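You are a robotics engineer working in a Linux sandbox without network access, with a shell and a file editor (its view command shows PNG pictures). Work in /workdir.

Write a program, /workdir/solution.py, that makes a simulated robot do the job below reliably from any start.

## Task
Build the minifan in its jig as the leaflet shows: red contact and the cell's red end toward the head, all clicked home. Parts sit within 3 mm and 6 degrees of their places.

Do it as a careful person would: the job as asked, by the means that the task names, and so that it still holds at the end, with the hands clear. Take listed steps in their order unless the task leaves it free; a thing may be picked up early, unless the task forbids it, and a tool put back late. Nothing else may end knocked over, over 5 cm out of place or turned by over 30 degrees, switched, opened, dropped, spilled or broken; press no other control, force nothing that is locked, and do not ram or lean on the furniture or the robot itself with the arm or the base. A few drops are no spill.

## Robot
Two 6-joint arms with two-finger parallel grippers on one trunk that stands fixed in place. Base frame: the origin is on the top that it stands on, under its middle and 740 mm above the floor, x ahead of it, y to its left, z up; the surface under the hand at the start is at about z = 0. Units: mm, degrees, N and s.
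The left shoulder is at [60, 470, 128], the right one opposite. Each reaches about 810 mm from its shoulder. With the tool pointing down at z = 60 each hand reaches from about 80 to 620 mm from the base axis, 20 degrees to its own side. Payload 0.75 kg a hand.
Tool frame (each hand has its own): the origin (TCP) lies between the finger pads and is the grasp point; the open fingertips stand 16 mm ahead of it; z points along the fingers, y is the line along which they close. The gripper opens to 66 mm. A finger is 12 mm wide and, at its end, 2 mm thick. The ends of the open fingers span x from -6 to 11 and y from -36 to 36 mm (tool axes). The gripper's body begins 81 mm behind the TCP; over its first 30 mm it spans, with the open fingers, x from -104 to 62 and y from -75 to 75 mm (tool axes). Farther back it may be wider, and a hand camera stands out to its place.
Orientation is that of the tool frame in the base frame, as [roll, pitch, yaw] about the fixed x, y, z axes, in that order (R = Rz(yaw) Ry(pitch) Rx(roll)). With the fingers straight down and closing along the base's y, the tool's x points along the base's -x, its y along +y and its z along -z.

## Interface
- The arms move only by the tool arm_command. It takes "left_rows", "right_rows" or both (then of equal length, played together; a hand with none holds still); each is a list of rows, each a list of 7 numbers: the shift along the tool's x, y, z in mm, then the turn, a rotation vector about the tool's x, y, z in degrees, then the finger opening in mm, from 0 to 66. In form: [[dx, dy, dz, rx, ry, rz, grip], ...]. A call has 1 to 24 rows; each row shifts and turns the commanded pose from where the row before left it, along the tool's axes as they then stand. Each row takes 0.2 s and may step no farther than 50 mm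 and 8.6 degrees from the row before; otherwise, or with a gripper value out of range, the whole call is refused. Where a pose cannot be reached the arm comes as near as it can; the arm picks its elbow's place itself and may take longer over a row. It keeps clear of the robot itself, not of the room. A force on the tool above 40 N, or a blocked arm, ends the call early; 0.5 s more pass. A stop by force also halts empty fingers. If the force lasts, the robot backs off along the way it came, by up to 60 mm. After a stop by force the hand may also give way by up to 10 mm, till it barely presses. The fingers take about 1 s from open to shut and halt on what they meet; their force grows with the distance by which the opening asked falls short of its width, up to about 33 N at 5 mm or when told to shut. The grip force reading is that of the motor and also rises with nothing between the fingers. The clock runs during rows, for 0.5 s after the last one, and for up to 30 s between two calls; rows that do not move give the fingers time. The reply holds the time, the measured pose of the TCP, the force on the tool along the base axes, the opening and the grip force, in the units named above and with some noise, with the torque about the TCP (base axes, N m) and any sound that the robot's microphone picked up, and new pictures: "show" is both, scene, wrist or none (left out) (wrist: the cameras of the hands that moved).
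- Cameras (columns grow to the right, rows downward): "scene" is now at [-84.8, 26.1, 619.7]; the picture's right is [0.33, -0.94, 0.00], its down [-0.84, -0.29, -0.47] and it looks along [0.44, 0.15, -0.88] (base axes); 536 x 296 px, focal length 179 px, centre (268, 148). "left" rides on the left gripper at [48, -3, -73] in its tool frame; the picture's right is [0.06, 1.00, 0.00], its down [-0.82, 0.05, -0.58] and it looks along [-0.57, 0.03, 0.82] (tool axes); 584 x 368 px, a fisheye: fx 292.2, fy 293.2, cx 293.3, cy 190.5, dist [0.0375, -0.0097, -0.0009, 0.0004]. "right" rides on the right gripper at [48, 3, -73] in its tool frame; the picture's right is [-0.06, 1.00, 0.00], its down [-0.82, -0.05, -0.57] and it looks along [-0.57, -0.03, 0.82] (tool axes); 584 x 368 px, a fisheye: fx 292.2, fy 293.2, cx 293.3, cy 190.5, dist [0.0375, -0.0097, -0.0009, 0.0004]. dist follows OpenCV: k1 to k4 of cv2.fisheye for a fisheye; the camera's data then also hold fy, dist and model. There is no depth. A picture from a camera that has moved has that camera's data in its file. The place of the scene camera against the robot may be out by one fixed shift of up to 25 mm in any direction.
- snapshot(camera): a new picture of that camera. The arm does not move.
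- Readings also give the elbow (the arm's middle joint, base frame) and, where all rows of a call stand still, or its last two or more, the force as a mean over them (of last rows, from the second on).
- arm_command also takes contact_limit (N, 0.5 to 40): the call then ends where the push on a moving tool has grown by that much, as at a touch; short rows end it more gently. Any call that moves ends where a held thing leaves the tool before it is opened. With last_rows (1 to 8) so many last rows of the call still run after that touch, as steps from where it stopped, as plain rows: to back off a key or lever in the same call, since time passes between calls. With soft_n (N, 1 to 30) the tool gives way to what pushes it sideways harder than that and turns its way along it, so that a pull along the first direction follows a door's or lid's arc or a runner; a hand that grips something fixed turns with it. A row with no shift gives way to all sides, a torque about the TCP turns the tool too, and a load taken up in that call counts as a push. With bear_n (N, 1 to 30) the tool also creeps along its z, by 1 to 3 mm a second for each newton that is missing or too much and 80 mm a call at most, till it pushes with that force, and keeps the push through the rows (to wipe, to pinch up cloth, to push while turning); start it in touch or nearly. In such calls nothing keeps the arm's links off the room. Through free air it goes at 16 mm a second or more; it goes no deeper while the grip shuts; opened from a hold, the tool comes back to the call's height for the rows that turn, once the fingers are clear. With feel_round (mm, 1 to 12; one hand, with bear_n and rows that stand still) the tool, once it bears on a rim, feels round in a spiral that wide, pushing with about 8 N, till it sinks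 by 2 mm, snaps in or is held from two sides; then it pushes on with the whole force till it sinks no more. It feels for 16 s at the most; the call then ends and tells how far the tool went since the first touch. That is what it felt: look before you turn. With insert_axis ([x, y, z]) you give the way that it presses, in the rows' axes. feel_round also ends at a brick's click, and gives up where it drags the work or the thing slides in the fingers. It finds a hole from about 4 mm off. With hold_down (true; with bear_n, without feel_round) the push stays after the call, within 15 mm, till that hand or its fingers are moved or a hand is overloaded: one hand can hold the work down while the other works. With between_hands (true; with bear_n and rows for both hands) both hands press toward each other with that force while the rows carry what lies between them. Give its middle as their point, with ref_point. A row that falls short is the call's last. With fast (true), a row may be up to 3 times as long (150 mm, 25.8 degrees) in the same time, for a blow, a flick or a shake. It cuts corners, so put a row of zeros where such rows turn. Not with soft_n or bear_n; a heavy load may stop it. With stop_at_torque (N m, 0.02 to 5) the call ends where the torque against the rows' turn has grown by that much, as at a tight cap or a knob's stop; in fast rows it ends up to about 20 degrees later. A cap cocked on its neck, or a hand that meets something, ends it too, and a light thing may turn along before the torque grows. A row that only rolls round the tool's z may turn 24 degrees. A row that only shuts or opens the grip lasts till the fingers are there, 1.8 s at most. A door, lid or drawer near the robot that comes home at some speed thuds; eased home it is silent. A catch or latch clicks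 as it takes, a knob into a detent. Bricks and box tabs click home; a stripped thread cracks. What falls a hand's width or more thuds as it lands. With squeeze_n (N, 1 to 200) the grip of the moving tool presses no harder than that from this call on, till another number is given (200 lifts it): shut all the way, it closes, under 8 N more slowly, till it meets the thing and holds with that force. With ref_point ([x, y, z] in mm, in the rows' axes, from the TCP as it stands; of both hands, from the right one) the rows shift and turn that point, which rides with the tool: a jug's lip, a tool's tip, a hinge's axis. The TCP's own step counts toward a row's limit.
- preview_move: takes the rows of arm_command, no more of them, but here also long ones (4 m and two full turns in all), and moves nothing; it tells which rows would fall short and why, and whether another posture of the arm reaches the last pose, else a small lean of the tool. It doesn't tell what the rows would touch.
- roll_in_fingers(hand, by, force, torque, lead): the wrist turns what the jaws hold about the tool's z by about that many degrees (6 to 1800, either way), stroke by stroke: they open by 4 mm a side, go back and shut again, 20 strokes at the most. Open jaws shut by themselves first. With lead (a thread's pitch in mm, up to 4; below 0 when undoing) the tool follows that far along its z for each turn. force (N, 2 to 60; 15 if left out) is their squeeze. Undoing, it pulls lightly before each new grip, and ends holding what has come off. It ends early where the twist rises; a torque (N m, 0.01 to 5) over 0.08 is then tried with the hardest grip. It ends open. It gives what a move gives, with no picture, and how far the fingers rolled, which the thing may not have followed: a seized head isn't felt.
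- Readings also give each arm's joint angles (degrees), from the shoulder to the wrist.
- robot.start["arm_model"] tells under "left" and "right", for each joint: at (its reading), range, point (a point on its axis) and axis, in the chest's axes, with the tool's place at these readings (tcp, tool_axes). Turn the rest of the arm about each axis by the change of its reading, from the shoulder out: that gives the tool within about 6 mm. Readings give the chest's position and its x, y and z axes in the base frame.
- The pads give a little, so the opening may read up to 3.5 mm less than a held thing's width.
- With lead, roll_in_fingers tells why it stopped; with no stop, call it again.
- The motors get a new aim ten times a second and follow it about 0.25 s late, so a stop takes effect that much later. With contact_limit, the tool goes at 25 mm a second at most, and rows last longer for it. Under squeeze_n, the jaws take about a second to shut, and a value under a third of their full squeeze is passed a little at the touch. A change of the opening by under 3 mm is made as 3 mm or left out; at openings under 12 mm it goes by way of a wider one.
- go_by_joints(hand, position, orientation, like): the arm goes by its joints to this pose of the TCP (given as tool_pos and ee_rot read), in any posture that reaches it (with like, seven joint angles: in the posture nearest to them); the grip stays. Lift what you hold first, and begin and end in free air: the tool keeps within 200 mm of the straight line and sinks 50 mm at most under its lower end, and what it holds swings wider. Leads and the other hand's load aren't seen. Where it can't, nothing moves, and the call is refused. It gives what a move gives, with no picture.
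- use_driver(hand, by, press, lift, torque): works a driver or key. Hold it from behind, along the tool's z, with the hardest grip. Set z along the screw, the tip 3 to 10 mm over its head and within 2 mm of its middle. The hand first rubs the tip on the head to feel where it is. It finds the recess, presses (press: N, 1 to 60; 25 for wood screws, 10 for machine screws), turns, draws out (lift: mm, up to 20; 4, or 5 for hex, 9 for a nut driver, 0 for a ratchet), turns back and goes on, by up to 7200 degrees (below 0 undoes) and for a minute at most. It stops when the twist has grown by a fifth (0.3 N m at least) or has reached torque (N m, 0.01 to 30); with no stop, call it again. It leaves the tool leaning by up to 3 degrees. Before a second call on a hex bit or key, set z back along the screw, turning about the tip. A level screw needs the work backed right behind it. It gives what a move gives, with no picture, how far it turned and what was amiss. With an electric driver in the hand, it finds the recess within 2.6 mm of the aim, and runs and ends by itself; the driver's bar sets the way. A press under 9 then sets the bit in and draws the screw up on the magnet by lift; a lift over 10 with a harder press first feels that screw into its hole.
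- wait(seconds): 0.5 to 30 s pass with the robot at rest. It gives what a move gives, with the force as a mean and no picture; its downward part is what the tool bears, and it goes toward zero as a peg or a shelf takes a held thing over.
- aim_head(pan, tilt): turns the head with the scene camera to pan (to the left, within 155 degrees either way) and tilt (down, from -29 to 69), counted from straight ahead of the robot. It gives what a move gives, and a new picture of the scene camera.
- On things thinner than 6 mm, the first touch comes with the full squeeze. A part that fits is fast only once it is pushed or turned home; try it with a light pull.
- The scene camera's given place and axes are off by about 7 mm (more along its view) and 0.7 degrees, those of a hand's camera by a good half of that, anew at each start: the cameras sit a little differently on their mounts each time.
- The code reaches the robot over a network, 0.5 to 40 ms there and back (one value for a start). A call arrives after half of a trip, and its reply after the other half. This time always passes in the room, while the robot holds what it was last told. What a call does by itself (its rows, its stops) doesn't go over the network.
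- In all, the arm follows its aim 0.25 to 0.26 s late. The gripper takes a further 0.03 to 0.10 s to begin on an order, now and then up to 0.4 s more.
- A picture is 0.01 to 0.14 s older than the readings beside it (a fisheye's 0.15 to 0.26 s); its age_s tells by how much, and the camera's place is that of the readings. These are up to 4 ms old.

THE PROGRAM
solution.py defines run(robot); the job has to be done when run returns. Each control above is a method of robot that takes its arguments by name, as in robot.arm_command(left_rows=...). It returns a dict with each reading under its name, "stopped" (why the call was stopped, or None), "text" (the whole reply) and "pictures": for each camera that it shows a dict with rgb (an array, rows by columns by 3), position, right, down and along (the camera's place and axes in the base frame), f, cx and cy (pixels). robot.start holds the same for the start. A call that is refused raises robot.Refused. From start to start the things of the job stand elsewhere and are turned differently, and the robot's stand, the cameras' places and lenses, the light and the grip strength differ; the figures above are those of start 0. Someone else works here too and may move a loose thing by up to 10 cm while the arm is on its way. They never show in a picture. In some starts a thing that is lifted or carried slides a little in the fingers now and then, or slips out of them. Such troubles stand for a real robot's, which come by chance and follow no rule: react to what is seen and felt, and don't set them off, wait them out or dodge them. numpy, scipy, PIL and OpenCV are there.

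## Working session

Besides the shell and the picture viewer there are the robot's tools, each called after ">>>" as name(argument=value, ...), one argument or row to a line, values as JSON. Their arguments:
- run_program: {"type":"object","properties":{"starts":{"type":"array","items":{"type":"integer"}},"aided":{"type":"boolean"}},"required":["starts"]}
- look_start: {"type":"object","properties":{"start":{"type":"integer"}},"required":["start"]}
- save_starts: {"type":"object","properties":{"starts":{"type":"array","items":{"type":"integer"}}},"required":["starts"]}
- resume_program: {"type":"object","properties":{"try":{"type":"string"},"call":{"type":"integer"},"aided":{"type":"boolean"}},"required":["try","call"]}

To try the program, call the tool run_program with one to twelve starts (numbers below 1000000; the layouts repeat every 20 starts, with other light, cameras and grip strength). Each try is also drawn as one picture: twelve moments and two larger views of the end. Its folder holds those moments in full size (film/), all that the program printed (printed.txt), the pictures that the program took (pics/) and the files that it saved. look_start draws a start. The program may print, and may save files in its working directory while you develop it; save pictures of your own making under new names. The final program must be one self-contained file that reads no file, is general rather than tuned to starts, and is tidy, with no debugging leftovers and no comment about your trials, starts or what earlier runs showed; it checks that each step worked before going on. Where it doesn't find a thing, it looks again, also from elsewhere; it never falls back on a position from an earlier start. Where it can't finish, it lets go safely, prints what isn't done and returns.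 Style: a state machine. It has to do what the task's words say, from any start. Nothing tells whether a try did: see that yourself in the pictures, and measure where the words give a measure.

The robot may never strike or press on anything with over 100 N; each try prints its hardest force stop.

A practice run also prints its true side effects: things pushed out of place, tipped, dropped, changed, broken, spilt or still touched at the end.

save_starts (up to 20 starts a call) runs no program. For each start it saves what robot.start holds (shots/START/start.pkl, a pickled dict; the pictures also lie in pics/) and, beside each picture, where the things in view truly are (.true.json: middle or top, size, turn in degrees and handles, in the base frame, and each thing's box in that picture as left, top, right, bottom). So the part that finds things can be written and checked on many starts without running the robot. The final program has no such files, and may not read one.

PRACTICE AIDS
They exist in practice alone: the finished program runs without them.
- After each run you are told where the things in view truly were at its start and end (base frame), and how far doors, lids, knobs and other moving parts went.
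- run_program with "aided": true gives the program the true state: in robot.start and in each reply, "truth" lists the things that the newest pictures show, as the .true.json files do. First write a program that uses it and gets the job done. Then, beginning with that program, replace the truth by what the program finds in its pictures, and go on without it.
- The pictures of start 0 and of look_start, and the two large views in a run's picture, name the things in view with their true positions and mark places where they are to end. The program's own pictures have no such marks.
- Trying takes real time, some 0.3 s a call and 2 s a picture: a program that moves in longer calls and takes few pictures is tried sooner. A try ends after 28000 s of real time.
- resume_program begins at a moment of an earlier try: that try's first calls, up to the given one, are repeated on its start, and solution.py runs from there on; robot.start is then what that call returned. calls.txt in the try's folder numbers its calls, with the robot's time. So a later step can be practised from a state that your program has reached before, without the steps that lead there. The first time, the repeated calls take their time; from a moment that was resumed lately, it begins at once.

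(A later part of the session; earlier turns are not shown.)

>>> run_program(
  starts=[20,22,25],
  aided=true,
)

```text
start 20: the program ran to its end; ended at 1236 s after 1134 calls; force stops 0; side effects: none; picture: runs/016_start20/film.png
truly, at the start (base frame, mm): small motor middle [360.0, 195.0, 34.0], turned -90.0 degrees; circuit board middle [275.0, 195.0, 29.0], turned -90.0 degrees; red contact plate middle [330.0, -50.0, 30.0], turned -90.0 degrees; black contact plate middle [330.0, -130.0, 30.0], turned -90.0 degrees; battery cell middle [445.0, -230.0, 30.0], turned -90.0 degrees; strap eye middle [310.0, -220.0, 28.0], turned -90.0 degrees; motor clamp middle [350.0, 275.0, 29.0], turned -90.0 degrees; fan rotor middle [463.0, 228.0, 29.0], turned -90.0 degrees; fan grille middle [453.0, 365.0, 40.0], turned -90.0 degrees; grille centre cap middle [335.0, 360.0, 27.0], turned -90.0 degrees; push button middle [270.0, 275.0, 27.0], turned -90.0 degrees; switch cover middle [470.0, -45.0, 31.0], turned -90.0 degrees; battery lid middle [447.0, -137.0, 31.0], turned -90.0 degrees; minifan shell middle [384.0, 75.0, 29.0], turned -90.0 degrees; minifan jig board middle [375.0, 75.0, 14.0], turned -90.0 degrees; minifan leaflet middle [646.0, 78.0, 133.0], turned -90.0 degrees
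truly, at the end (base frame, mm): red contact plate middle [357.0, 76.0, 32.0], turned -90.0 degrees; black contact plate middle [288.0, 75.0, 32.0], turned -90.0 degrees; battery cell middle [323.0, 74.0, 33.0], turned -90.0 degrees; strap eye middle [267.0, 74.0, 30.0], turned -90.0 degrees; motor clamp middle [447.0, 76.0, 31.0], turned -80.0 degrees; fan rotor middle [448.0, 73.0, 48.0], turned -90.0 degrees; fan grille middle [447.0, 76.0, 50.0], turned -89.0 degrees; grille centre cap middle [447.0, 76.0, 65.0], turned -88.0 degrees; push button middle [379.0, 75.0, 43.0], turned -90.0 degrees; switch cover middle [379.0, 75.0, 35.0], turned -90.0 degrees; battery lid middle [316.0, 75.0, 35.0], turned -90.0 degrees; folded yellow t-shirt middle [315.0, -472.0, 31.0], turned -89.0 degrees; folded yellow t-shirt middle [325.0, -468.0, 10.0], turned -91.0 degrees; minifan shell middle [384.0, 75.0, 29.0], turned -90.0 degrees; minifan jig board middle [375.0, 75.0, 14.0], turned -90.0 degrees; yellow t-shirt middle [610.0, -466.0, 28.0], its own corners (two of the hem, then the upper outer ends) [[547.0, -448.0, 2.0], [576.0, -535.0, 2.0], [606.0, -562.0, 1.0], [566.0, -384.0, 1.0]], the middle of its top edge [710.0, -487.0, 2.0], 20% lying open
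Setback: the circuit board seems to be out of reach.
Setback: the circuit board seems to be out of reach.
The minifan is built.

start 22: the program ran to its end; ended at 1125 s after 1072 calls; force stops 0; side effects: none; picture: runs/016_start22/film.png
truly, at the start (base frame, mm): small motor middle [360.0, 145.0, 34.0], turned -90.0 degrees; circuit board middle [275.0, 145.0, 29.0], turned -90.0 degrees; red contact plate middle [330.0, -100.0, 30.0], turned -90.0 degrees; black contact plate middle [330.0, -180.0, 30.0], turned -90.0 degrees; battery cell middle [445.0, -280.0, 30.0], turned -90.0 degrees; strap eye middle [310.0, -270.0, 28.0], turned -90.0 degrees; motor clamp middle [350.0, 225.0, 29.0], turned -90.0 degrees; fan rotor middle [463.0, 178.0, 29.0], turned -90.0 degrees; fan grille middle [453.0, 315.0, 40.0], turned -90.0 degrees; grille centre cap middle [335.0, 310.0, 27.0], turned -90.0 degrees; push button middle [270.0, 225.0, 27.0], turned -90.0 degrees; switch cover middle [470.0, -95.0, 31.0], turned -90.0 degrees; battery lid middle [447.0, -187.0, 31.0], turned -90.0 degrees; minifan shell middle [384.0, 25.0, 29.0], turned -90.0 degrees; minifan jig board middle [375.0, 25.0, 14.0], turned -90.0 degrees; minifan leaflet middle [640.0, 25.0, 133.0], turned -90.0 degrees
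truly, at the end (base frame, mm): circuit board middle [380.0, 26.0, 34.0], turned -89.0 degrees; red contact plate middle [358.0, 25.0, 32.0], turned -90.0 degrees; black contact plate middle [288.0, 25.0, 32.0], turned -90.0 degrees; battery cell middle [322.0, 25.0, 32.0], turned -90.0 degrees; strap eye middle [267.0, 25.0, 30.0], turned -89.0 degrees; motor clamp middle [448.0, 26.0, 31.0], turned -89.0 degrees; fan rotor middle [448.0, 23.0, 48.0], turned -90.0 degrees; fan grille middle [448.0, 26.0, 50.0], turned -89.0 degrees; grille centre cap middle [448.0, 26.0, 65.0], turned -90.0 degrees; push button middle [380.0, 26.0, 43.0], turned -90.0 degrees; switch cover middle [380.0, 25.0, 35.0], turned -89.0 degrees; battery lid middle [317.0, 25.0, 35.0], turned -90.0 degrees; folded yellow t-shirt middle [315.0, -522.0, 31.0], turned -89.0 degrees; folded yellow t-shirt middle [325.0, -518.0, 10.0], turned -91.0 degrees
Setback: the battery lid does not go in.
The minifan is built.

start 25: the program ran to its end; ended at 1252 s after 1134 calls; force stops 0; side effects: none; picture: runs/016_start25/film.png
truly, at the start (base frame, mm): small motor middle [360.0, 195.0, 34.0], turned -90.0 degrees; circuit board middle [275.0, 195.0, 29.0], turned -90.0 degrees; red contact plate middle [330.0, -50.0, 30.0], turned -90.0 degrees; black contact plate middle [330.0, -130.0, 30.0], turned -90.0 degrees; battery cell middle [445.0, -230.0, 30.0], turned -90.0 degrees; strap eye middle [310.0, -220.0, 28.0], turned -90.0 degrees; motor clamp middle [350.0, 275.0, 29.0], turned -90.0 degrees; fan rotor middle [463.0, 228.0, 29.0], turned -90.0 degrees; fan grille middle [453.0, 365.0, 40.0], turned -90.0 degrees; grille centre cap middle [335.0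, 360.0, 27.0], turned -90.0 degrees; push button middle [270.0, 275.0, 27.0], turned -90.0 degrees; switch cover middle [470.0, -45.0, 31.0], turned -90.0 degrees; battery lid middle [447.0, -137.0, 31.0], turned -90.0 degrees; minifan shell middle [384.0, 75.0, 29.0], turned -90.0 degrees; minifan jig board middle [375.0, 75.0, 14.0], turned -90.0 degrees; minifan leaflet middle [640.0, 75.0, 133.0], turned -90.0 degrees
truly, at the end (base frame, mm): red contact plate middle [357.0, 75.0, 32.0], turned -90.0 degrees; black contact plate middle [288.0, 76.0, 32.0], turned -90.0 degrees; battery cell middle [323.0, 76.0, 33.0], turned -90.0 degrees; strap eye middle [267.0, 75.0, 30.0], turned -90.0 degrees; motor clamp middle [447.0, 75.0, 31.0], turned -89.0 degrees; fan rotor middle [447.0, 73.0, 48.0], turned -91.0 degrees; fan grille middle [447.0, 75.0, 50.0], turned -90.0 degrees; grille centre cap middle [447.0, 75.0, 65.0], turned -77.0 degrees; push button middle [379.0, 75.0, 43.0], turned -90.0 degrees; switch cover middle [379.0, 75.0, 35.0], turned -90.0 degrees; battery lid middle [316.0, 75.0, 35.0], turned -90.0 degrees; folded yellow t-shirt middle [315.0, -472.0, 31.0], turned -89.0 degrees; folded yellow t-shirt middle [325.0, -468.0, 10.0], turned -91.0 degrees; minifan shell middle [384.0, 75.0, 29.0], turned -90.0 degrees; minifan jig board middle [375.0, 75.0, 14.0], turned -90.0 degrees; yellow t-shirt middle [610.0, -466.0, 28.0], its own corners (two of the hem, then the upper outer ends) [[547.0, -448.0, 2.0], [576.0, -535.0, 2.0], [606.0, -562.0, 1.0], [566.0, -383.0, 1.0]], the middle of its top edge [710.0, -487.0, 2.0], 20% lying open
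Setback: the black contact is not where it was.
The minifan is built.
```

```bash
cd /workdir && cat build.sh && wc -l src/*.py && ls
```

```text
#!/bin/bash
# usage: build.sh            -> final solution.py
#        build.sh dev [x.py] -> with logging hook (and an experiment file)
cd /workdir
cat src/[a-z]_*.py > solution.py
if [ "$1" = dev ]; then cat dev/hook.py >> solution.py; shift; for f in "$@"; do cat $f >> solution.py; done; fi
python3 -c "import ast;ast.parse(open('solution.py').read())" && wc -l solution.py
  219 src/a_geom.py
  205 src/b_model.py
  151 src/c_align.py
  240 src/d_arm.py
  215 src/e_see.py
  157 src/f_plan.py
  306 src/g_task.py
 1493 total
build.sh
dev
pics
runs
shots
solution.py
src
start0
```

```bash
cd /workdir && cat src/a_geom.py src/b_model.py
```

```text
from contextlib import suppress
from dataclasses import dataclass, replace
from itertools import product

import cv2
import numpy as np
from scipy.spatial import ConvexHull
from scipy.spatial.transform import Rotation


class Stopped(Exception):
    """A move ended early or could not be made."""


# ---------------------------------------------------------------- poses

def pose(xyz=(0, 0, 0), rpy=(0, 0, 0)):
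    T = np.eye(4)
    T[:3, :3] = Rotation.from_euler("xyz", rpy, degrees=True).as_matrix()
    T[:3, 3] = xyz
    return T


def inv(T):
    S = np.eye(4)
    S[:3, :3] = T[:3, :3].T
    S[:3, 3] = -T[:3, :3].T @ T[:3, 3]
    return S


def twist(v):
    """The pose of a shift v[:3] (mm) and a rotation vector v[3:] (degrees)."""
    T = np.eye(4)
    T[:3, :3] = Rotation.from_rotvec(v[3:], degrees=True).as_matrix()
    T[:3, 3] = v[:3]
    return T


def untwist(T):
    return np.r_[T[:3, 3], Rotation.from_matrix(T[:3, :3]).as_rotvec(degrees=True)]


def difference(goal, T):
    """The shift and turn from T to goal, along the axes that both are given in."""
    turn = Rotation.from_matrix(goal[:3, :3] @ T[:3, :3].T)
    return np.r_[goal[:3, 3] - T[:3, 3], turn.as_rotvec(degrees=True)]


def apply(T, points):
    return np.asarray(points, float) @ T[:3, :3].T + T[:3, 3]


def yaw_of(T):
    return float(np.degrees(np.arctan2(T[1, 0] - T[0, 1], T[0, 0] + T[1, 1])))


def tilt_of(T):
    return float(np.degrees(np.arccos(np.clip(T[2, 2], -1, 1))))


def wrap(angle, period=360.0):
    return (angle + period / 2) % period - period / 2


def norm(v):
    return float(np.linalg.norm(v))


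# ---------------------------------------------------------------- solids

class Solid:
    """A convex solid (cut by planes and maybe a cylinder about its z) with round bores."""

    def __init__(self, paint, normals, offsets, outline, radius=None, bores=(), at=None):
        self.paint = list(PAINTS).index(paint)
        self.normals = np.asarray(normals, float)
        self.offsets = np.asarray(offsets, float)
        self.outline = np.asarray(outline, float)
        self.radius = radius
        self.bores = bores
        self.at = np.eye(4) if at is None else at
        self.glossy = False       # whether its faces, seen edge on, mirror what lies behind them


def hull(paint, points, bores=(), at=None):
    points = np.asarray(points, float)
    planes = np.unique(ConvexHull(points).equations.round(5), axis=0)
    first, second = np.triu_indices(len(points), 1)
    shares = np.linspace(0, 1, 2 + int(np.ptp(points, axis=0).max() / 25))[:, None, None]
    outline = (points[first] * shares + points[second] * (1 - shares)).reshape(-1, 3)
    return Solid(paint, planes[:, :3], -planes[:, 3], np.unique(outline, axis=0), None, bores, at)


def box(paint, xs, ys, zs, bores=(), at=None):
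    return hull(paint, [(x, y, z) for x in xs for y in ys for z in zs], bores, at)


def disc(paint, radius, zs, bore=0, at=None):
    turn = np.radians(np.arange(0, 360, 20))
    outline = [(1.02 * radius * np.cos(a), 1.02 * radius * np.sin(a), z) for a in turn for z in zs]
    bores = [(0, 0, bore)] if bore else ()
    return Solid(paint, [(0, 0, -1), (0, 0, 1)], [-zs[0], zs[1]], outline, radius, bores, at)


def cylinder_hits(eye, rays, radius):
    """Inverse distances at which rays enter and leave a cylinder about z (0 where they miss)."""
    a = float(eye[0] ** 2 + eye[1] ** 2 - radius ** 2) or 1e-6
    b = float(eye[0]) * rays[0] + float(eye[1]) * rays[1]
    square = b * b - a * (rays[0] ** 2 + rays[1] ** 2)
    root = np.sqrt(np.maximum(square, 0))
    leave = (-b - root) / a
    if a < 0:
        return np.full_like(b, 1e3), leave
    return np.where(square > 0, (root - b) / a, 0), leave


def cast(solid, eye, rays):
    """Inverse distance and surface normal where rays (3 x n) from eye meet the solid."""
    gaps = solid.offsets - solid.normals @ eye
    gaps[np.abs(gaps) < 1e-4] = 1e-4
    front = gaps < 0
    hits = (solid.normals / gaps[:, None]).astype(np.float32) @ rays
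    enter = np.full(rays.shape[1], 1e3, np.float32)
    face = np.zeros(rays.shape[1], np.int8)
    for k in np.flatnonzero(front):
        later = hits[k] < enter
        np.copyto(enter, hits[k], where=later)
        face[later] = k
    leave = hits[~front].max(axis=0, initial=1e-6)
    if solid.radius:
        wall, back = cylinder_hits(eye, rays, solid.radius)
        face[wall < enter] = -1
        enter, leave = np.minimum(enter, wall), np.maximum(leave, back)
    for k, (x, y, radius) in enumerate(solid.bores):
        wall, back = cylinder_hits(eye - (x, y, 0), rays, radius)
        inside = (wall > enter) & (back < enter)
        enter = np.where(inside, back, enter)
        face[inside] = -2 - k
    if solid.glossy:
        enter[np.abs((solid.normals[face] * rays.T).sum(1)) < 0.25] = 0
    enter[(enter <= leave) | (enter > 1)] = 0
    return enter, face


# ---------------------------------------------------------------- camera

def camera_pose(picture):
    T = pose(picture["position"])
    axes = np.c_[picture["right"], picture["down"], picture["along"]]
    T[:3, :3] = Rotation.from_matrix(axes).as_matrix()
    return T


class Lens:
    """The fisheye of a hand camera, for pictures shrunk by a whole factor."""

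    def __init__(self, picture, shrink=1):
        self.shrink = shrink
        self.height, self.width = (n // shrink for n in picture["rgb"].shape[:2])
        self.focal = np.array([picture["f"], picture["fy"]]) / shrink
        self.centre = (np.array([picture["cx"], picture["cy"]]) + 0.5) / shrink - 0.5
        self.series = np.r_[np.asarray(picture["dist"])[::-1], 1.0]
        grid = np.stack(np.meshgrid(np.arange(self.width), np.arange(self.height)), -1)
        self.rays = np.moveaxis(self.ray(grid), -1, 0).astype(np.float32).copy()
        self.usable = self.rays[2] > np.cos(np.radians(58))

    def ray(self, pixels):
        xy = (pixels - self.centre) / self.focal
        bent = np.maximum(np.linalg.norm(xy, axis=-1, keepdims=True), 1e-9)
        angle = bent
        for _ in range(6):
            angle = bent / np.polyval(self.series, angle ** 2)
        return np.concatenate([xy * np.sin(angle) / bent, np.cos(angle)], -1)

    def project(self, points):
        across = np.maximum(np.hypot(points[..., :1], points[..., 1:2]), 1e-9)
        angle = np.arctan2(across, points[..., 2:])
        bent = angle * np.polyval(self.series, np.minimum(angle, 1.5) ** 2)
        return points[..., :2] * (bent / across) * self.focal + self.centre


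class Drawing:
    """What a lens would see of bodies, each given as (solids, pose in the camera's frame)."""

    def __init__(self, lens, bodies, up):
        shape = (lens.height, lens.width)
        self.near = np.zeros(shape, np.float32)
        self.body = np.full(shape, -1, np.int16)
        self.paint = np.zeros(shape, np.int16)
        self.light = np.zeros(shape, np.float32)
        for index, (solids, T) in enumerate(bodies):
            for solid in solids:
                self.add(lens, solid, T @ solid.at, index, up)

    def add(self, lens, solid, T, index, up):
        outline = apply(T, solid.outline)
        outline = outline[outline[:, 2] > 0]
        if not len(outline):
            return
        pixels = lens.project(outline)
        x0, y0 = np.maximum(pixels.min(0) - 2, 0).astype(int)
        x1, y1 = np.minimum(pixels.max(0) + 4, (lens.width, lens.height)).astype(int)
        if x1 <= x0 or y1 <= y0:
            return
        area = np.s_[y0:y1, x0:x1]
        rays = T[:3, :3].T.astype(np.float32) @ lens.rays[:, y0:y1, x0:x1].reshape(3, -1)
        near, face = cast(solid, inv(T)[:3, 3], rays)
        near, face = near.reshape(y1 - y0, -1), face.reshape(y1 - y0, -1)
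        shown = near > self.near[area]
        facing = np.maximum(solid.normals @ T[:3, :3].T @ up, 0)
        light = np.r_[facing, np.zeros(len(solid.bores) + 1)].astype(np.float32)[face]
        if solid.radius and abs(T[:3, 2] @ up) < 0.7:
            spots = inv(T)[:2, 3:] + rays[:2] / np.maximum(near.ravel(), 1e-6)
            rounded = np.clip((up @ T[:3, :2]) @ spots / solid.radius, 0, 1).reshape(near.shape)
            light = np.where(face == -1, rounded, light)
        np.copyto(self.near[area], near, where=shown)
        np.copyto(self.body[area], index, where=shown)
        np.copyto(self.paint[area], solid.paint, where=shown)
        np.copyto(self.light[area], light, where=shown, casting="unsafe")


# ---------------------------------------------------------------- the kit, the jig and the hand
# The jig's frame has its origin on the board under the middle of the fan's head, with x from
# the handle to the head. A part's frame has its origin under its middle and the jig's axes.

PAINTS = {
    "table": ((115, 140, 110), (115, 140, 110)),
    "wood": ((195, 155, 100), (125, 95, 60)),
    "label": ((205, 190, 150), (205, 190, 150)),
    "block": ((150, 98, 58), (85, 55, 32)),
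    "teal": ((55, 160, 140), (22, 88, 76)),
    "teal floor": ((45, 128, 112), (22, 88, 76)),
    "gap": ((100, 88, 52), (100, 88, 52)),
    "white": ((200, 195, 182), (130, 124, 112)),
    "lip": ((75, 62, 45), (75, 62, 45)),
    "grey": ((62, 60, 58), (36, 30, 25)),
    "black": ((52, 52, 50), (26, 24, 20)),
    "hole": ((35, 25, 15), (35, 25, 15)),
    "red": ((195, 48, 42), (115, 28, 22)),
    "blue": ((55, 92, 160), (32, 52, 98)),
    "green": ((35, 105, 48), (18, 55, 25)),
    "orange": ((210, 98, 35), (135, 60, 20)),
    "yellow": ((205, 160, 35), (125, 95, 20)),
    "brass": ((170, 128, 35), (125, 90, 20)),
    "steel": ((165, 160, 152), (125, 100, 68)),
    "switch": ((125, 120, 112), (26, 24, 20)),
    "tin": ((135, 110, 75), (115, 90, 55)),
    "finger": ((40, 38, 34), (36, 34, 30)),
    "knuckle": ((40, 38, 34), (36, 34, 30)),
}

# The colours that things are found by: the least and most of each tone, and the paints that pass.
COLOURS = {
    "blue": ((-0.6, -3, 0), (0.05, -0.2, 3), ("blue", "teal", "teal floor")),
    "green": ((-3, 0.05, 0), (-0.08, 0.55, 3), ("green", "teal", "teal floor", "table")),
    "white": ((-0.1, 0, 2.1), (0.19, 0.29, 3), ("white", "steel", "switch", "label")),
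    "yellow": ((0.15, 0.85, 0), (0.5, 3, 3), ("yellow", "brass")),
    "teal": ((-3, -1, 0), (-0.6, 0.03, 3), ("teal", "teal floor")),
    "orange": ((0.5, 0.5, 0), (1.05, 3, 3), ("orange", "block", "red")),
    "red": ((0.85, 0.35, 0), (3, 0.9, 3), ("red",)),
    "dark": ((-0.1, -0.1, 0), (0.33, 0.36, 2.03), ("grey", "black", "hole", "gap", "lip", "switch")),
}


def turned(degrees):
    return pose(rpy=(0, 0, degrees))


def mirrored(paint, xs, ys, zs):
    return [box(paint, xs, side * np.array(ys), zs) for side in (1, -1)]


def spokes(paint, half_width, zs):
    return [box(paint, (18, 50), (-half_width, half_width), zs, at=turned(angle))
            for angle in range(0, 360, 18)]


def holder(x, y):
    """The slotted block that a contact stands in."""
    sides = [((s * 2.6, s * 7.4), (-18.4, 18.4)) for s in (1, -1)]
    ends = [((-7.4, 7.4), (s * 14, s * 18.4)) for s in (1, -1)]
    return [box("block", xs, ys, (0, 5.8), at=pose((x, y, 0))) for xs, ys in sides + ends]


def slot(x, way):
    """The walls round a contact's slot; way points toward the cell."""
    def span(*offsets):
        return [x + way * offset for offset in offsets]
    return [box("teal", span(-4.7, -2.2), (-19, 19), (0, 9.4)),
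            *mirrored("teal", span(-4.7, 7.3), (13.2, 19), (0, 9.4)),
            *mirrored("teal", span(2.2, 7.3), (9.3, 19), (0, 9.4)),
            *mirrored("hole", span(-2.2, 2.2), (9.3, 13.2), (0, FLOOR + 0.1))]


def contact(paint):
    plate = box(paint, (-1.8, 1.8), (-12.8, 12.8), (0, 16.9))
    pad = box("tin", (-2, 2), (-5.1, 5.1), (3, 14.5))
    plate.glossy = pad.glossy = True
    return [plate, pad]


def finger(side):
    blade = [(-1.5, 0, 16), (8, 0, 16), (-1.5, 2, 16), (8, 2, 16),
             (-21.5, 5.8, -36), (18.8, 5.8, -36), (-21.5, 8, -36), (18.8, 23.5, -36)]
    section = [(19, -33), (27, -41), (28.5, -50), (25, -60), (-30, -60), (-21, -36)]
    knuckle = [(x, y, z) for x, z in section for y in (6.5, 80)]
    return [hull(paint, np.array(points) * (1, side, 1))
            for paint, points in (("finger", blade), ("knuckle", knuckle))]


FINGERS = {side: finger(side) for side in (1, -1)}

BOARD_X, BOARD_Y, BOARD_TOP = (-226.7, 83), (-370, 370), 21
FLOOR = 2.6
SHELL_PLAY = (0.5, 0.5, 0.25)     # how far the shell can shift and turn in the jig

BOARD = [
    box("wood", BOARD_X, BOARD_Y, (-BOARD_TOP, 0)),
    *[box("block", (52.7, 65.9), (-11.1, 11.1), (0, 6.9), at=turned(angle))
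      for angle in (0, 62.4, -62.4, 135, -135)],
    *mirrored("block", (-76.1, -56.8), (20.1, 58.9), (0, 6.9)),
    *mirrored("block", (-172, -139.9), (20.1, 34), (0, 6.9)),
    box("label", (-222, -202), (208, 360), (0, 0.2)),
    *holder(-117, -125), *holder(-117, -205),
    *[box("block", (-27.9, 23.9), (y - 2.8, y + 2.8), (0, 4.8)) for y in (-315.3, -294.7)],
]
SHELL = [
    disc("teal", 52.1, (0, 16), 49.6),
    disc("gap", 50, (0, 0.1)),
    disc("teal floor", 19.8, (0, FLOOR)),
    disc("teal", 14.6, (0, 6.8), 12.2),
    disc("teal floor", 35.9, (0, FLOOR), 33.9),
    *spokes("teal floor", 1.3, (0, FLOOR)),
    box("teal floor", (-177.4, -47), (-20, 20), (0, FLOOR), [(0, 0, 51)]),
    *mirrored("teal", (-177.4, -47.5), (17.9, 20.1), (0, 9.5)),
    *mirrored("teal", (-177.4, -175.7), (4.7, 19), (0, 9.5)),
    *slot(-159.45, 1), *slot(-89.7, -1),
    disc("teal", 2, (0, 11.8), at=pose((-169.7, 0, 0))),
    *[disc(paint, radius, (0, height), at=pose((-60.5, y, 0))) for y in (9.5, -9.5)
      for paint, radius, height in (("teal", 1.7, 9.6), ("teal floor", 3.2, 5.1))],
    box("teal floor", (-80, -77), (-8, 8), (0, 5.1)),
    box("red", (-106.3, -103.5), (-6.3, 6.3), (0, FLOOR + 0.1)),
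    box("red", (-111.2, -98.6), (-1.4, 1.4), (0, FLOOR + 0.1)),
    box("black", (-147.3, -144.5), (-6.3, 6.3), (0, FLOOR + 0.1)),
]
BLADE = [(x, side * y, z) for x, y in ((10, 4.3), (25, 9.5), (36, 11.5), (41.5, 8.5), (44, 0.5))
         for side in (1, -1) for z in (-0.6, 0.6)]
LYING = pose((0, 0, 9.1), (0, 90, 0))


@dataclass(eq=False)
class Part:
    """A part of the kit: how it looks, where it belongs and how it is handled."""

    name: str
    solids: list
    colour: str               # the colour that it is found by
    period: float             # the turn after which it looks the same, 0 if it is round
    seat: tuple               # its place in the finished fan
    mouth: float              # how far above its seat it first meets the fan
    grip: tuple               # where the middle of the fingertips goes
    width: float              # its width between the fingers
    clicks: bool = False      # whether it latches, or just sits in its place
    any_side: bool = False    # whether the fingers may close along any line, not only along y

    @property
    def outline(self):
        return np.concatenate([apply(solid.at, solid.outline) for solid in self.solids])

    @property
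    def top(self):
        return self.outline[:, 2].max()


KIT = [
    Part("motor",
         [disc("steel", 12, (0, 12.3)), disc("brass", 3.7, (1, 16.3)), disc("brass", 2.4, (1, 24.5))],
         "white", 0, (0, 0, FLOOR), 4.2, (0, 0, 7.5), 24, any_side=True),
    Part("motor clamp",
         [disc("grey", 17.3, (0, 15.3), 4.8), disc("hole", 9, (0, 1))],
         "dark", 0, (0, 0, 2.3), 9, (0, 0, 6), 34.6, clicks=True, any_side=True),
    Part("rotor",
         [disc("yellow", 12.6, (0, 14.6)),
          *[hull("yellow", BLADE, at=turned(angle) @ pose((0, 0, 4.5), (20, 0, 0)))
            for angle in range(-90, 270, 72)]],
         "yellow", 72, (0, 0, 19.8), 7.3, (0, 0, 9.5), 25.2, clicks=True, any_side=True),
    Part("grille",
         [disc("white", 52.1, (3.9, 27.5), 49.5), disc("lip", 49.3, (0, 3.9), 47.3),
          disc("white", 19.2, (25.2, 27.5)), disc("white", 36, (25.2, 27.5), 33.8),
          disc("white", 12.9, (25.2, 36.7)), *spokes("white", 1.4, (25.2, 27.5))],
         "white", 18, (0, 0, 10.3), 5.7, (0, 0, 31), 25.8, clicks=True, any_side=True),
    Part("centre cap",
         [disc("teal", 15.7, (0, 11.2))],
         "teal", 0, (0, 0, 38.4), 8.6, (0, 0, 4.5), 31.4, clicks=True, any_side=True),
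    Part("circuit board",
         [box("green", (-11.8, 11.8), (-14, 14), (0, 2.1), [(7.5, 9.4, 2.1), (7.5, -9.4, 2.1)]),
          box("switch", (-6, 6), (-6, 6), (1, 10.1)), disc("black", 2.4, (1, 14.6)),
          box("steel", (-11.8, -8), (-3.6, 3.6), (1, 4.4))],
         "green", 360, (-68, 0, 5.3), 4.5, (0, 0, 5.5), 12),
    Part("button",
         [disc("orange", 6.5, (0, 11.5))],
         "orange", 0, (-68, 0, 15.5), 4.4, (0, 0, 5), 13, clicks=True, any_side=True),
    Part("switch cover",
         [box("white", (-15.2, 15.2), (-20, 20), (4.3, 19.9)), disc("hole", 7.1, (5, 20)),
          box("lip", (-13.2, 13.2), (-17.7, 17.7), (0, 5))],
         "white", 180, (-68, 0, 4.5), 6, (0, 0, 10), 40, clicks=True),
    Part("red contact", contact("red"), "red", 180, (-89.7, 0, FLOOR), 6.8, (0, 0, 11), 25.6),
    Part("black contact", contact("black"), "dark", 180, (-159.45, 0, FLOOR), 6.8, (0, 0, 11), 25.6),
    Part("cell",
         [disc("blue", 9.1, (-32.4, 21.3), at=LYING), disc("red", 9.1, (21.3, 32.4), at=LYING),
          disc("tin", 7, (-32.5, 0), at=LYING)],
         "blue", 360, (-124.55, 0, FLOOR), 16.9, (0, 0, 8.5), 18.2),
    Part("strap eye",
         [box("orange", (4.4, 15.4), (-7.1, 7.1), (0, 13.1), [(10, 0, 2.1)]),
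          disc("hole", 3, (0, 1), at=pose((10, 0, 0))),
          disc("orange", 8.2, (1.1, 6.7), 4, at=pose((-7.6, 0, 0))),
          disc("lip", 5, (1.2, 1.3), at=pose((-7.6, 0, 0))),
          box("orange", (-1.5, 5.6), (-4.2, 4.2), (1.1, 6.7))],
         "orange", 360, (-179.7, 0, FLOOR), 9.2, (10, 0, 9.5), 14.2),
    Part("battery lid",
         [box("white", (-47.1, 47.1), (-20, 20), (4.4, 20.1)),
          box("lip", (-45.1, 45.1), (-17.7, 17.7), (0, 5))],
         "white", 180, (-131.3, 0, 4.4), 16.3, (0, 0, 10), 40, clicks=True),
]
```

```bash
cd /workdir && cat src/c_align.py src/d_arm.py
```

```text
# ---------------------------------------------------------------- fitting models to pictures

def tones(rgb):
    """Two hue channels, which shadows hardly change, and a damped brightness."""
    mix = np.array([[1.4, -1.4, 0], [0.5, 0.5, -1], [0.15, 0.15, 0.15]], np.float32)
    return cv2.transform(np.log(rgb + 16), mix)


def blur(image, sigma):
    return cv2.GaussianBlur(image, (0, 0), sigma)


def grown(mask, margin):
    return cv2.dilate(mask.astype(np.uint8), np.ones((2 * margin + 1,) * 2, np.uint8)) > 0


def sample(image, pixels):
    pixels = pixels.astype(np.float32)
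    return cv2.remap(image, pixels[..., 0], pixels[..., 1], cv2.INTER_LINEAR,
                     borderMode=cv2.BORDER_REPLICATE)


def painted(paints, names):
    return np.isin(paints, [list(PAINTS).index(name) for name in names])


def colour_cast(drawing, rgb):
    wood = painted(drawing.paint, ["wood"])
    if wood.sum() < 200:
        return np.ones(3, np.float32)
    return (np.median(rgb[wood][::7], axis=0) / PAINTS["wood"][0]).astype(np.float32)


def coloured(seen, colour):
    least, most, _ = COLOURS[colour]
    return cv2.inRange(seen, least, most) > 0


def colour_in(drawing, rgb):
    """The drawing in colours, under the light and colour cast that the board shows."""
    table = np.array(list(PAINTS.values()), np.float32)
    top, side = table[drawing.paint, 0], table[drawing.paint, 1]
    image = side + (top - side) * drawing.light[..., None]
    return np.minimum(image * colour_cast(drawing, rgb), 255)


def find_edges(model, drawing, lens, spacing):
    """Pixels on the drawn edges, their normals, and the pixel of the surface that makes each."""
    gx, gy = cv2.Sobel(model, cv2.CV_32F, 1, 0) / 8, cv2.Sobel(model, cv2.CV_32F, 0, 1) / 8
    total = np.ones((1, 3), np.float32)
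    xx, yy, xy = (cv2.transform(a * b, total) for a, b in ((gx, gx), (gy, gy), (gx, gy)))
    strength = np.sqrt(xx + yy)
    rows, cols = np.nonzero((strength > 0.02) & lens.usable)
    angle = 0.5 * np.arctan2(2 * xy[rows, cols], xx[rows, cols] - yy[rows, cols])
    pixels, normals = np.c_[cols, rows], np.c_[np.cos(angle), np.sin(angle)]
    keep = np.where(np.abs(normals[:, 0]) > 0.707, rows, cols) % spacing == 0
    keep &= (pixels > 3).all(1) & (pixels < (lens.width - 4, lens.height - 4)).all(1)
    pixels, normals = pixels[keep], normals[keep]
    if len(pixels):
        ridge = sample(strength, pixels[:, None] + normals[:, None] * [[-1], [0], [1]])
        keep = (ridge[:, 1] > ridge[:, 0]) & (ridge[:, 1] >= ridge[:, 2])
        pixels, normals = pixels[keep], normals[keep]
    beside = np.rint(pixels[:, None] + normals[:, None] * [[-1.4], [0], [1.4]]).astype(int)
    nearest = drawing.near[beside[..., 1], beside[..., 0]].argmax(1)
    return pixels, normals, beside[np.arange(len(pixels)), nearest]


def match_edges(model, seen, pixels, normals, step, reach):
    """How well the picture across each edge matches the drawing, for a range of shifts."""
    half = 8
    along = np.arange(-half - reach, half + reach + 1) * step
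    lines = pixels[:, None] + normals[:, None] * along[:, None]
    drawn = sample(model, lines[:, reach:-reach])
    drawn = drawn - drawn.mean(1, keepdims=True)
    found = np.lib.stride_tricks.sliding_window_view(sample(seen, lines), 2 * half + 1, axis=1)
    found = found - found.mean(-1, keepdims=True)
    drawn_power = (drawn ** 2).sum((1, 2))[:, None]
    found_power = np.einsum("nsck,nsck->ns", found, found)
    product = np.einsum("nkc,nsck->ns", drawn, found)
    likeness = product / np.sqrt(drawn_power * (found_power + 0.12 * drawn_power + 0.01))
    return along[half:-half], likeness


class Fit:
    """The parameters with which a model of the scene best explains one picture.

    place(x) gives the bodies for parameters x, whose prior is 0 +- spread. Only the edges of
    the first bodies (their number is "trusted") count; the others just hide what is behind them.
    """

    STAGES = {"wide": (2, 2.0, 1.4, 12), "near": (2, 1.0, 0.6, 8), "fine": (1, 1.1, 0.5, 7)}

    def __init__(self, rgb, lenses, place, trusted, spread, up, stages):
        self.rgb, self.lenses, self.place, self.trusted, self.up = rgb, lenses, place, trusted, up
        self.spread = np.asarray(spread, float)
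        self.x = np.zeros(len(self.spread))
        self.cover = np.diag(self.spread ** 2)
        self.body, self.likeness = np.zeros(0, int), np.zeros(0)
        for stage in stages:
            self.refine(*self.STAGES[stage])

    def refine(self, shrink, sigma, step, reach):
        lens = self.lenses[shrink]
        rgb = cv2.resize(self.rgb, (lens.width, lens.height), interpolation=cv2.INTER_AREA)
        rgb = rgb.astype(np.float32)
        bodies = self.place(self.x)
        drawing = self.drawing = Drawing(lens, bodies, self.up)
        model = tones(blur(colour_in(drawing, rgb), sigma))
        seen = tones(blur(rgb, np.sqrt(max(sigma ** 2 - (0.9 / shrink) ** 2, 0.3))))
        pixels, normals, source = find_edges(model, drawing, lens, 2)
        keep = ~grown(painted(drawing.paint, ["knuckle"]), 3)[pixels[:, 1], pixels[:, 0]]
        keep &= np.isin(drawing.body[source[:, 1], source[:, 0]], range(self.trusted))
        pixels, normals, source = pixels[keep], normals[keep], source[keep]
        if len(pixels) < 10:
            return
        body = drawing.body[source[:, 1], source[:, 0]]
        points = lens.ray(pixels) / drawing.near[source[:, 1], source[:, 0], None]
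        backs = [inv(T) for _, T in bodies]

        def shifts(x):
            moves = np.array([T @ back for (_, T), back in zip(self.place(x), backs)])[body]
            moved = np.einsum("nij,nj->ni", moves[:, :3, :3], points) + moves[:, :3, 3]
            return ((lens.project(moved) - pixels) * normals).sum(1)

        slopes = np.stack([shifts(self.x + d) for d in 0.01 * np.eye(len(self.x))], 1) / 0.01
        offsets, likeness = match_edges(model, seen, pixels, normals, step, reach)
        odds = np.exp(14 * (likeness - 0.6))
        change = np.zeros(len(self.x))
        prior = np.diag(self.spread ** -2.0)
        for width in np.geomspace(0.6 * reach * step, 1.6 * step, 9):
            expected = slopes @ change
            belief = odds * np.exp(-0.5 * ((offsets - expected[:, None]) / width) ** 2)
            mass = belief.sum(1) + 1e-9
            target = belief @ offsets / mass
            doubt = belief @ offsets ** 2 / mass - target ** 2
            weight = mass / (mass + 8 * width / step) / (1.0 + 2 * doubt)
            weight /= 1 + ((target - expected) / width) ** 2
            system = slopes.T @ (slopes * weight[:, None]) + prior
            change = np.linalg.solve(system, slopes.T @ (weight * target) - prior @ self.x)
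        self.x = self.x + change
        self.cover = np.linalg.inv(prior + (system - prior) / 4)
        close = np.abs(offsets - (slopes @ change)[:, None]) <= 2.1 * step
        self.body, self.likeness = body, np.where(close, likeness, -1).max(1)
        self.debug = (pixels, normals, target - slopes @ change, weight, model, seen)

    def support(self, bodies):
        """How many edge points of some bodies the picture bears out, and their share."""
        good = self.likeness[np.isin(self.body, bodies)] > 0.6
        return int(good.sum()), float(good.mean()) if len(good) else 0.0


# ---------------------------------------------------------------- the arms

class Chain:
    """The kinematics of one arm in the base frame, as its motors read them."""

    JOINTS = [0, 1, 3, 4, 5, 6]

    def __init__(self, model, chest):
        self.rest = np.array(model["at"])[self.JOINTS]
        self.limits = np.array(model["range"])[self.JOINTS]
        self.points = np.array(model["point"])[self.JOINTS] + chest
        axes = np.array(model["axis"])[self.JOINTS]
        self.axes = axes / np.linalg.norm(axes, axis=1, keepdims=True)
        self.tool = pose(np.array(model["tcp"]) + chest)
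        self.tool[:3, :3] = Rotation.from_matrix(np.array(model["tool_axes"]).T).as_matrix()

    def forward(self, q):
        """The tool's pose, and its shift and turn (base axes) for a degree of each joint."""
        turns = Rotation.from_rotvec(self.axes * (q - self.rest)[:, None], degrees=True).as_matrix()
        T, axes, points = np.eye(4), np.zeros((6, 3)), np.zeros((6, 3))
        for k, turn in enumerate(turns):
            axes[k], points[k] = T[:3, :3] @ self.axes[k], apply(T, self.points[k])
            T[:3, :3] = T[:3, :3] @ turn
            T[:3, 3] = points[k] - T[:3, :3] @ self.points[k]
        T = T @ self.tool
        return T, np.c_[np.radians(np.cross(axes, T[:3, 3] - points)), axes].T

    def solve(self, goal, q):
        """The joints near q that come closest to a pose, and by how much they miss it."""
        for _ in range(40):
            T, jacobian = self.forward(q)
            miss = difference(goal, T)
            if norm(miss) < 1e-3:
                break
            step = np.linalg.solve(jacobian.T @ jacobian + 1e-3 * np.eye(6), jacobian.T @ miss)
            q = q + step / max(1, np.abs(step).max() / 20)
            q[:5] = np.clip(q[:5], *self.limits[:5].T)
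        return q, norm(miss)


class Calibration:
    """Where a hand truly is in the jig's frame, learnt from its pictures by a Kalman filter.

    The state holds the error of the jig's pose, the joints' zero errors, the error of the
    hand's mount and a small local error that is forgotten as the hand moves on.
    """

    SPREAD = np.r_[30, 30, 4, 0.5, 0.5, 4, 1, 1.5, 1.5, 3, 3, 3,
                   1.5, 1.5, 1.5, 0.5, 0.5, 0.5, 0.3, 0.3, 0.3, 0.15, 0.15, 0.15]

    def __init__(self, chain, jig):
        self.chain, self.jig = chain, jig
        self.state, self.cover = np.zeros(24), np.diag(self.SPREAD ** 2)

    def frames(self, state):
        return twist(state[:6]) @ inv(self.jig), twist(state[12:18]) @ twist(state[18:])

    def hand(self, q, state=None):
        state = self.state if state is None else state
        base, mount = self.frames(state)
        return base @ self.chain.forward(q + state[6:12])[0] @ mount

    def joints(self, hand, q):
        base, mount = self.frames(self.state)
        q, miss = self.chain.solve(inv(base) @ hand @ inv(mount), q + self.state[6:12])
        return q - self.state[6:12], miss

    def forget(self, distance):
        kept = np.ones(24)
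        kept[18:] = np.exp(-distance / 40)
        self.state = self.state * kept
        self.cover = self.cover * np.outer(kept, kept) + np.diag((1 - kept ** 2) * self.SPREAD ** 2)

    def loosen(self):
        """Allows for the shell having shifted in the jig under a push."""
        self.cover[[0, 1, 5], [0, 1, 5]] += np.square(SHELL_PLAY)

    def doubt(self, q):
        """A root of the covariance of the hand's pose, and the state's gain for it."""
        back = inv(self.hand(q))
        slopes = np.stack([untwist(back @ self.hand(q, self.state + d))
                           for d in 0.01 * np.eye(24)], 1) / 0.01
        root = np.linalg.cholesky(slopes @ self.cover @ slopes.T)
        return root, self.cover @ slopes.T @ np.linalg.inv(root).T

    def learn(self, gain, found, cover):
        self.state = self.state + gain @ found
        self.cover = self.cover - gain @ (np.eye(6) - cover) @ gain.T


class Arm:
    """One arm, moved in the jig's frame with its joints' sag and friction made up for."""

    STIFFNESS = np.radians([600, 320, 380, 70, 75, 30])       # N m a degree
    FRICTION = np.array([0.1, 0.8, 0.3, 0.1, 0.2, 0.1])       # degrees of lag, at first guess
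    SCATTER = np.array([0.05, 0.2, 0.2, 0.15, 0.2, 0.2])      # how that lag varies between moves
    DEAD = np.array([0.02, 0.08, 0.06, 0.06, 0.06, 0.15])     # moves that are not worth making

    def __init__(self, robot, side):
        start = robot.start
        self.robot, self.side = robot, side
        self.sign = 1 if side == "left" else -1
        self.chain = Chain(start["arm_model"][side], np.array(start["chest position"]))
        self.calibration = Calibration(self.chain, pose((0, 0, BOARD_TOP)))
        self.read(start)
        self.command, self.opening = self.tool, 66.0
        self.way = np.zeros(6)
        self.lag = np.c_[np.zeros(6), self.FRICTION]
        self.lag_cover = np.array([np.diag([f + 0.2, 0.4 * f]) ** 2 for f in self.FRICTION])
        picture = start["pictures"][side]
        self.lenses = {shrink: Lens(picture, shrink) for shrink in (1, 2)}
        self.camera = inv(self.tool) @ camera_pose(picture)
        self.snapped = False

    @property
    def hand(self):
        return self.calibration.hand(self.q)

    def read(self, reply):
        self.tool = pose(reply[self.side + "_tool_pos"], reply[self.side + "_ee_rot"])
        angles = np.array(reply[self.side + "_joint angles"])[Chain.JOINTS]
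        self.q = self.chain.solve(self.tool, angles)[0]
        self.force = np.array(reply[self.side + "_force"])
        self.gap = reply[self.side + "_finger_gap"]

    def send(self, rows, **options):
        before = self.tool
        reply = self.robot.arm_command(**{self.side + "_rows": rows}, **options)
        self.read(reply)
        self.calibration.forget(norm(untwist(inv(before) @ self.tool) * (1, 1, 1, 2, 2, 2)))
        self.snapped |= "snap" in str(reply.get("heard"))
        if reply["stopped"] or "out of reach" in reply["text"]:
            self.command = self.tool
            raise Stopped(reply["stopped"] or "out of reach")
        return reply

    def play(self, poses, still=0, **options):
        """Commands the tool through poses in the base frame, then lets it rest for some rows."""
        steps = []
        for goal in poses:
            count = int(max(np.linalg.norm(untwist(inv(self.command) @ goal).reshape(2, 3), axis=1)
                            / (45, 8))) + 1
            for left in range(count, 0, -1):
                steps.append(untwist(inv(self.command) @ goal) / left)
                self.command = self.command @ twist(steps[-1])
        rows = [[*map(float, step), self.opening] for step in steps + [np.zeros(6)] * still]
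        for first in range(0, len(rows), 24):
            reply = self.send(rows[first:first + 24], **options)
        return reply

    def picture(self):
        return self.play([], 1, show="wrist")["pictures"][self.side]["rgb"]

    def open(self, opening):
        self.opening = float(opening)
        self.play([], 2)

    def aim(self, q, push=0.0):
        """The command that brings the joints to q and has them push down with a force."""
        load = self.chain.forward(q)[1][2] * -push / np.radians(1000) / self.STIFFNESS
        need = q + load - self.q
        self.way = np.where(np.abs(need) > self.DEAD, np.sign(need), self.way)
        return self.chain.forward(q + load + self.lag[:, 0] + self.way * self.lag[:, 1])[0]

    def learn_lag(self, q, moved):
        for k, cover in enumerate(self.lag_cover):
            cover[0, 0] += (0.5 * self.SCATTER[k]) ** 2 + (self.FRICTION[k] * min(moved, 300) / 600) ** 2
            slope = np.array([1, self.way[k]])
            gain = cover @ slope / (slope @ cover @ slope + self.SCATTER[k] ** 2)
            self.lag[k] += gain * np.clip(q[k] - self.q[k], -2, 2)
            cover -= np.outer(gain, slope @ cover)
        self.lag[:, 1] = np.clip(self.lag[:, 1], 0.3 * self.FRICTION, 2 * self.FRICTION)

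    def outward(self, place):
        """The level direction from the shoulder to a place in the jig's frame."""
        way = place[:2, 3] - apply(inv(self.calibration.jig), self.chain.points[1])[:2]
        return way / norm(way)

    def posture(self, hand):
        """The joints for a pose of the hand, with its roll in range, or None."""
        seed = np.array([40, 20, 80, 0, 70, 0.0])
        turn = yaw_of(hand @ inv(self.calibration.hand(seed)))
        seed[5] = turn * np.sign(self.chain.axes[5, 2])
        q, miss = self.calibration.joints(hand, seed)
        q[5] = wrap(q[5])
        return q if miss < 0.1 else None

    def in_reach(self, hand):
        """A pose, drawn toward the shoulder if the arm would be stretched out there."""
        for _ in range(30):
            q = self.posture(hand)
            if q is not None and q[2] > 25:
                break
            hand = pose((*(-5 * self.outward(hand)), 0)) @ hand
        return hand

    def move(self, goal, speed=150):
        """Takes the hand straight to a pose through free air, at a speed in mm a second."""
        start, first = self.hand, self.q
        last = self.posture(goal)
        if last is None:
            raise Stopped("out of reach")
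        distance = norm(goal[:3, 3] - start[:3, 3])
        count = int(max(distance / speed / 0.2, np.abs(last - first)[3:].max() / 7)) + 1
        poses = []
        for share in np.linspace(0, 1, count + 1)[1:]:
            q = first + share * (last - first)
            between = self.calibration.hand(q)
            between[:3, 3] = start[:3, 3] + share * (goal[:3, 3] - start[:3, 3])
            poses.append(self.aim(self.calibration.joints(between, q)[0]))
        self.play(poses)
        self.learn_lag(last, distance)

    def nudge(self, goal, pivot, weights, push=0.0):
        """One small correction toward a pose; the stiffest joints are asked the least."""
        hand = self.hand @ pose(pivot)
        jacobian = np.stack([difference(self.calibration.hand(self.q + d) @ pose(pivot), hand)
                             for d in 0.01 * np.eye(6)], 1) / 0.01 * weights[:, None]
        miss = difference(goal @ pose(pivot), hand) * weights
        effort = np.diag([2, 3, 2, 0.7, 0.7, 0.3]) ** 2
        q = self.q + np.linalg.solve(jacobian.T @ jacobian + effort, jacobian.T @ miss)
        self.play([self.aim(q, push)])
        return q

    def ease(self):
        """Stops pushing, without moving."""
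        self.play([self.chain.forward(self.q + self.lag[:, 0])[0]])

    def settle(self, goal, pivot, across, height, tries=14):
        """Corrects the hand until a point that it carries is within limits of where it belongs."""
        limits = np.array([across, across, height, 1.0, 1.0, 1.0])
        for done in range(tries + 1):
            miss = difference(goal @ pose(pivot), self.hand @ pose(pivot)) / limits
            if max(norm(miss[:2]), *np.abs(miss[2:])) < 1 + done / 16:
                return True
            if done < tries:
                self.learn_lag(self.nudge(goal, pivot, 3 / limits), 0)
        return False
```

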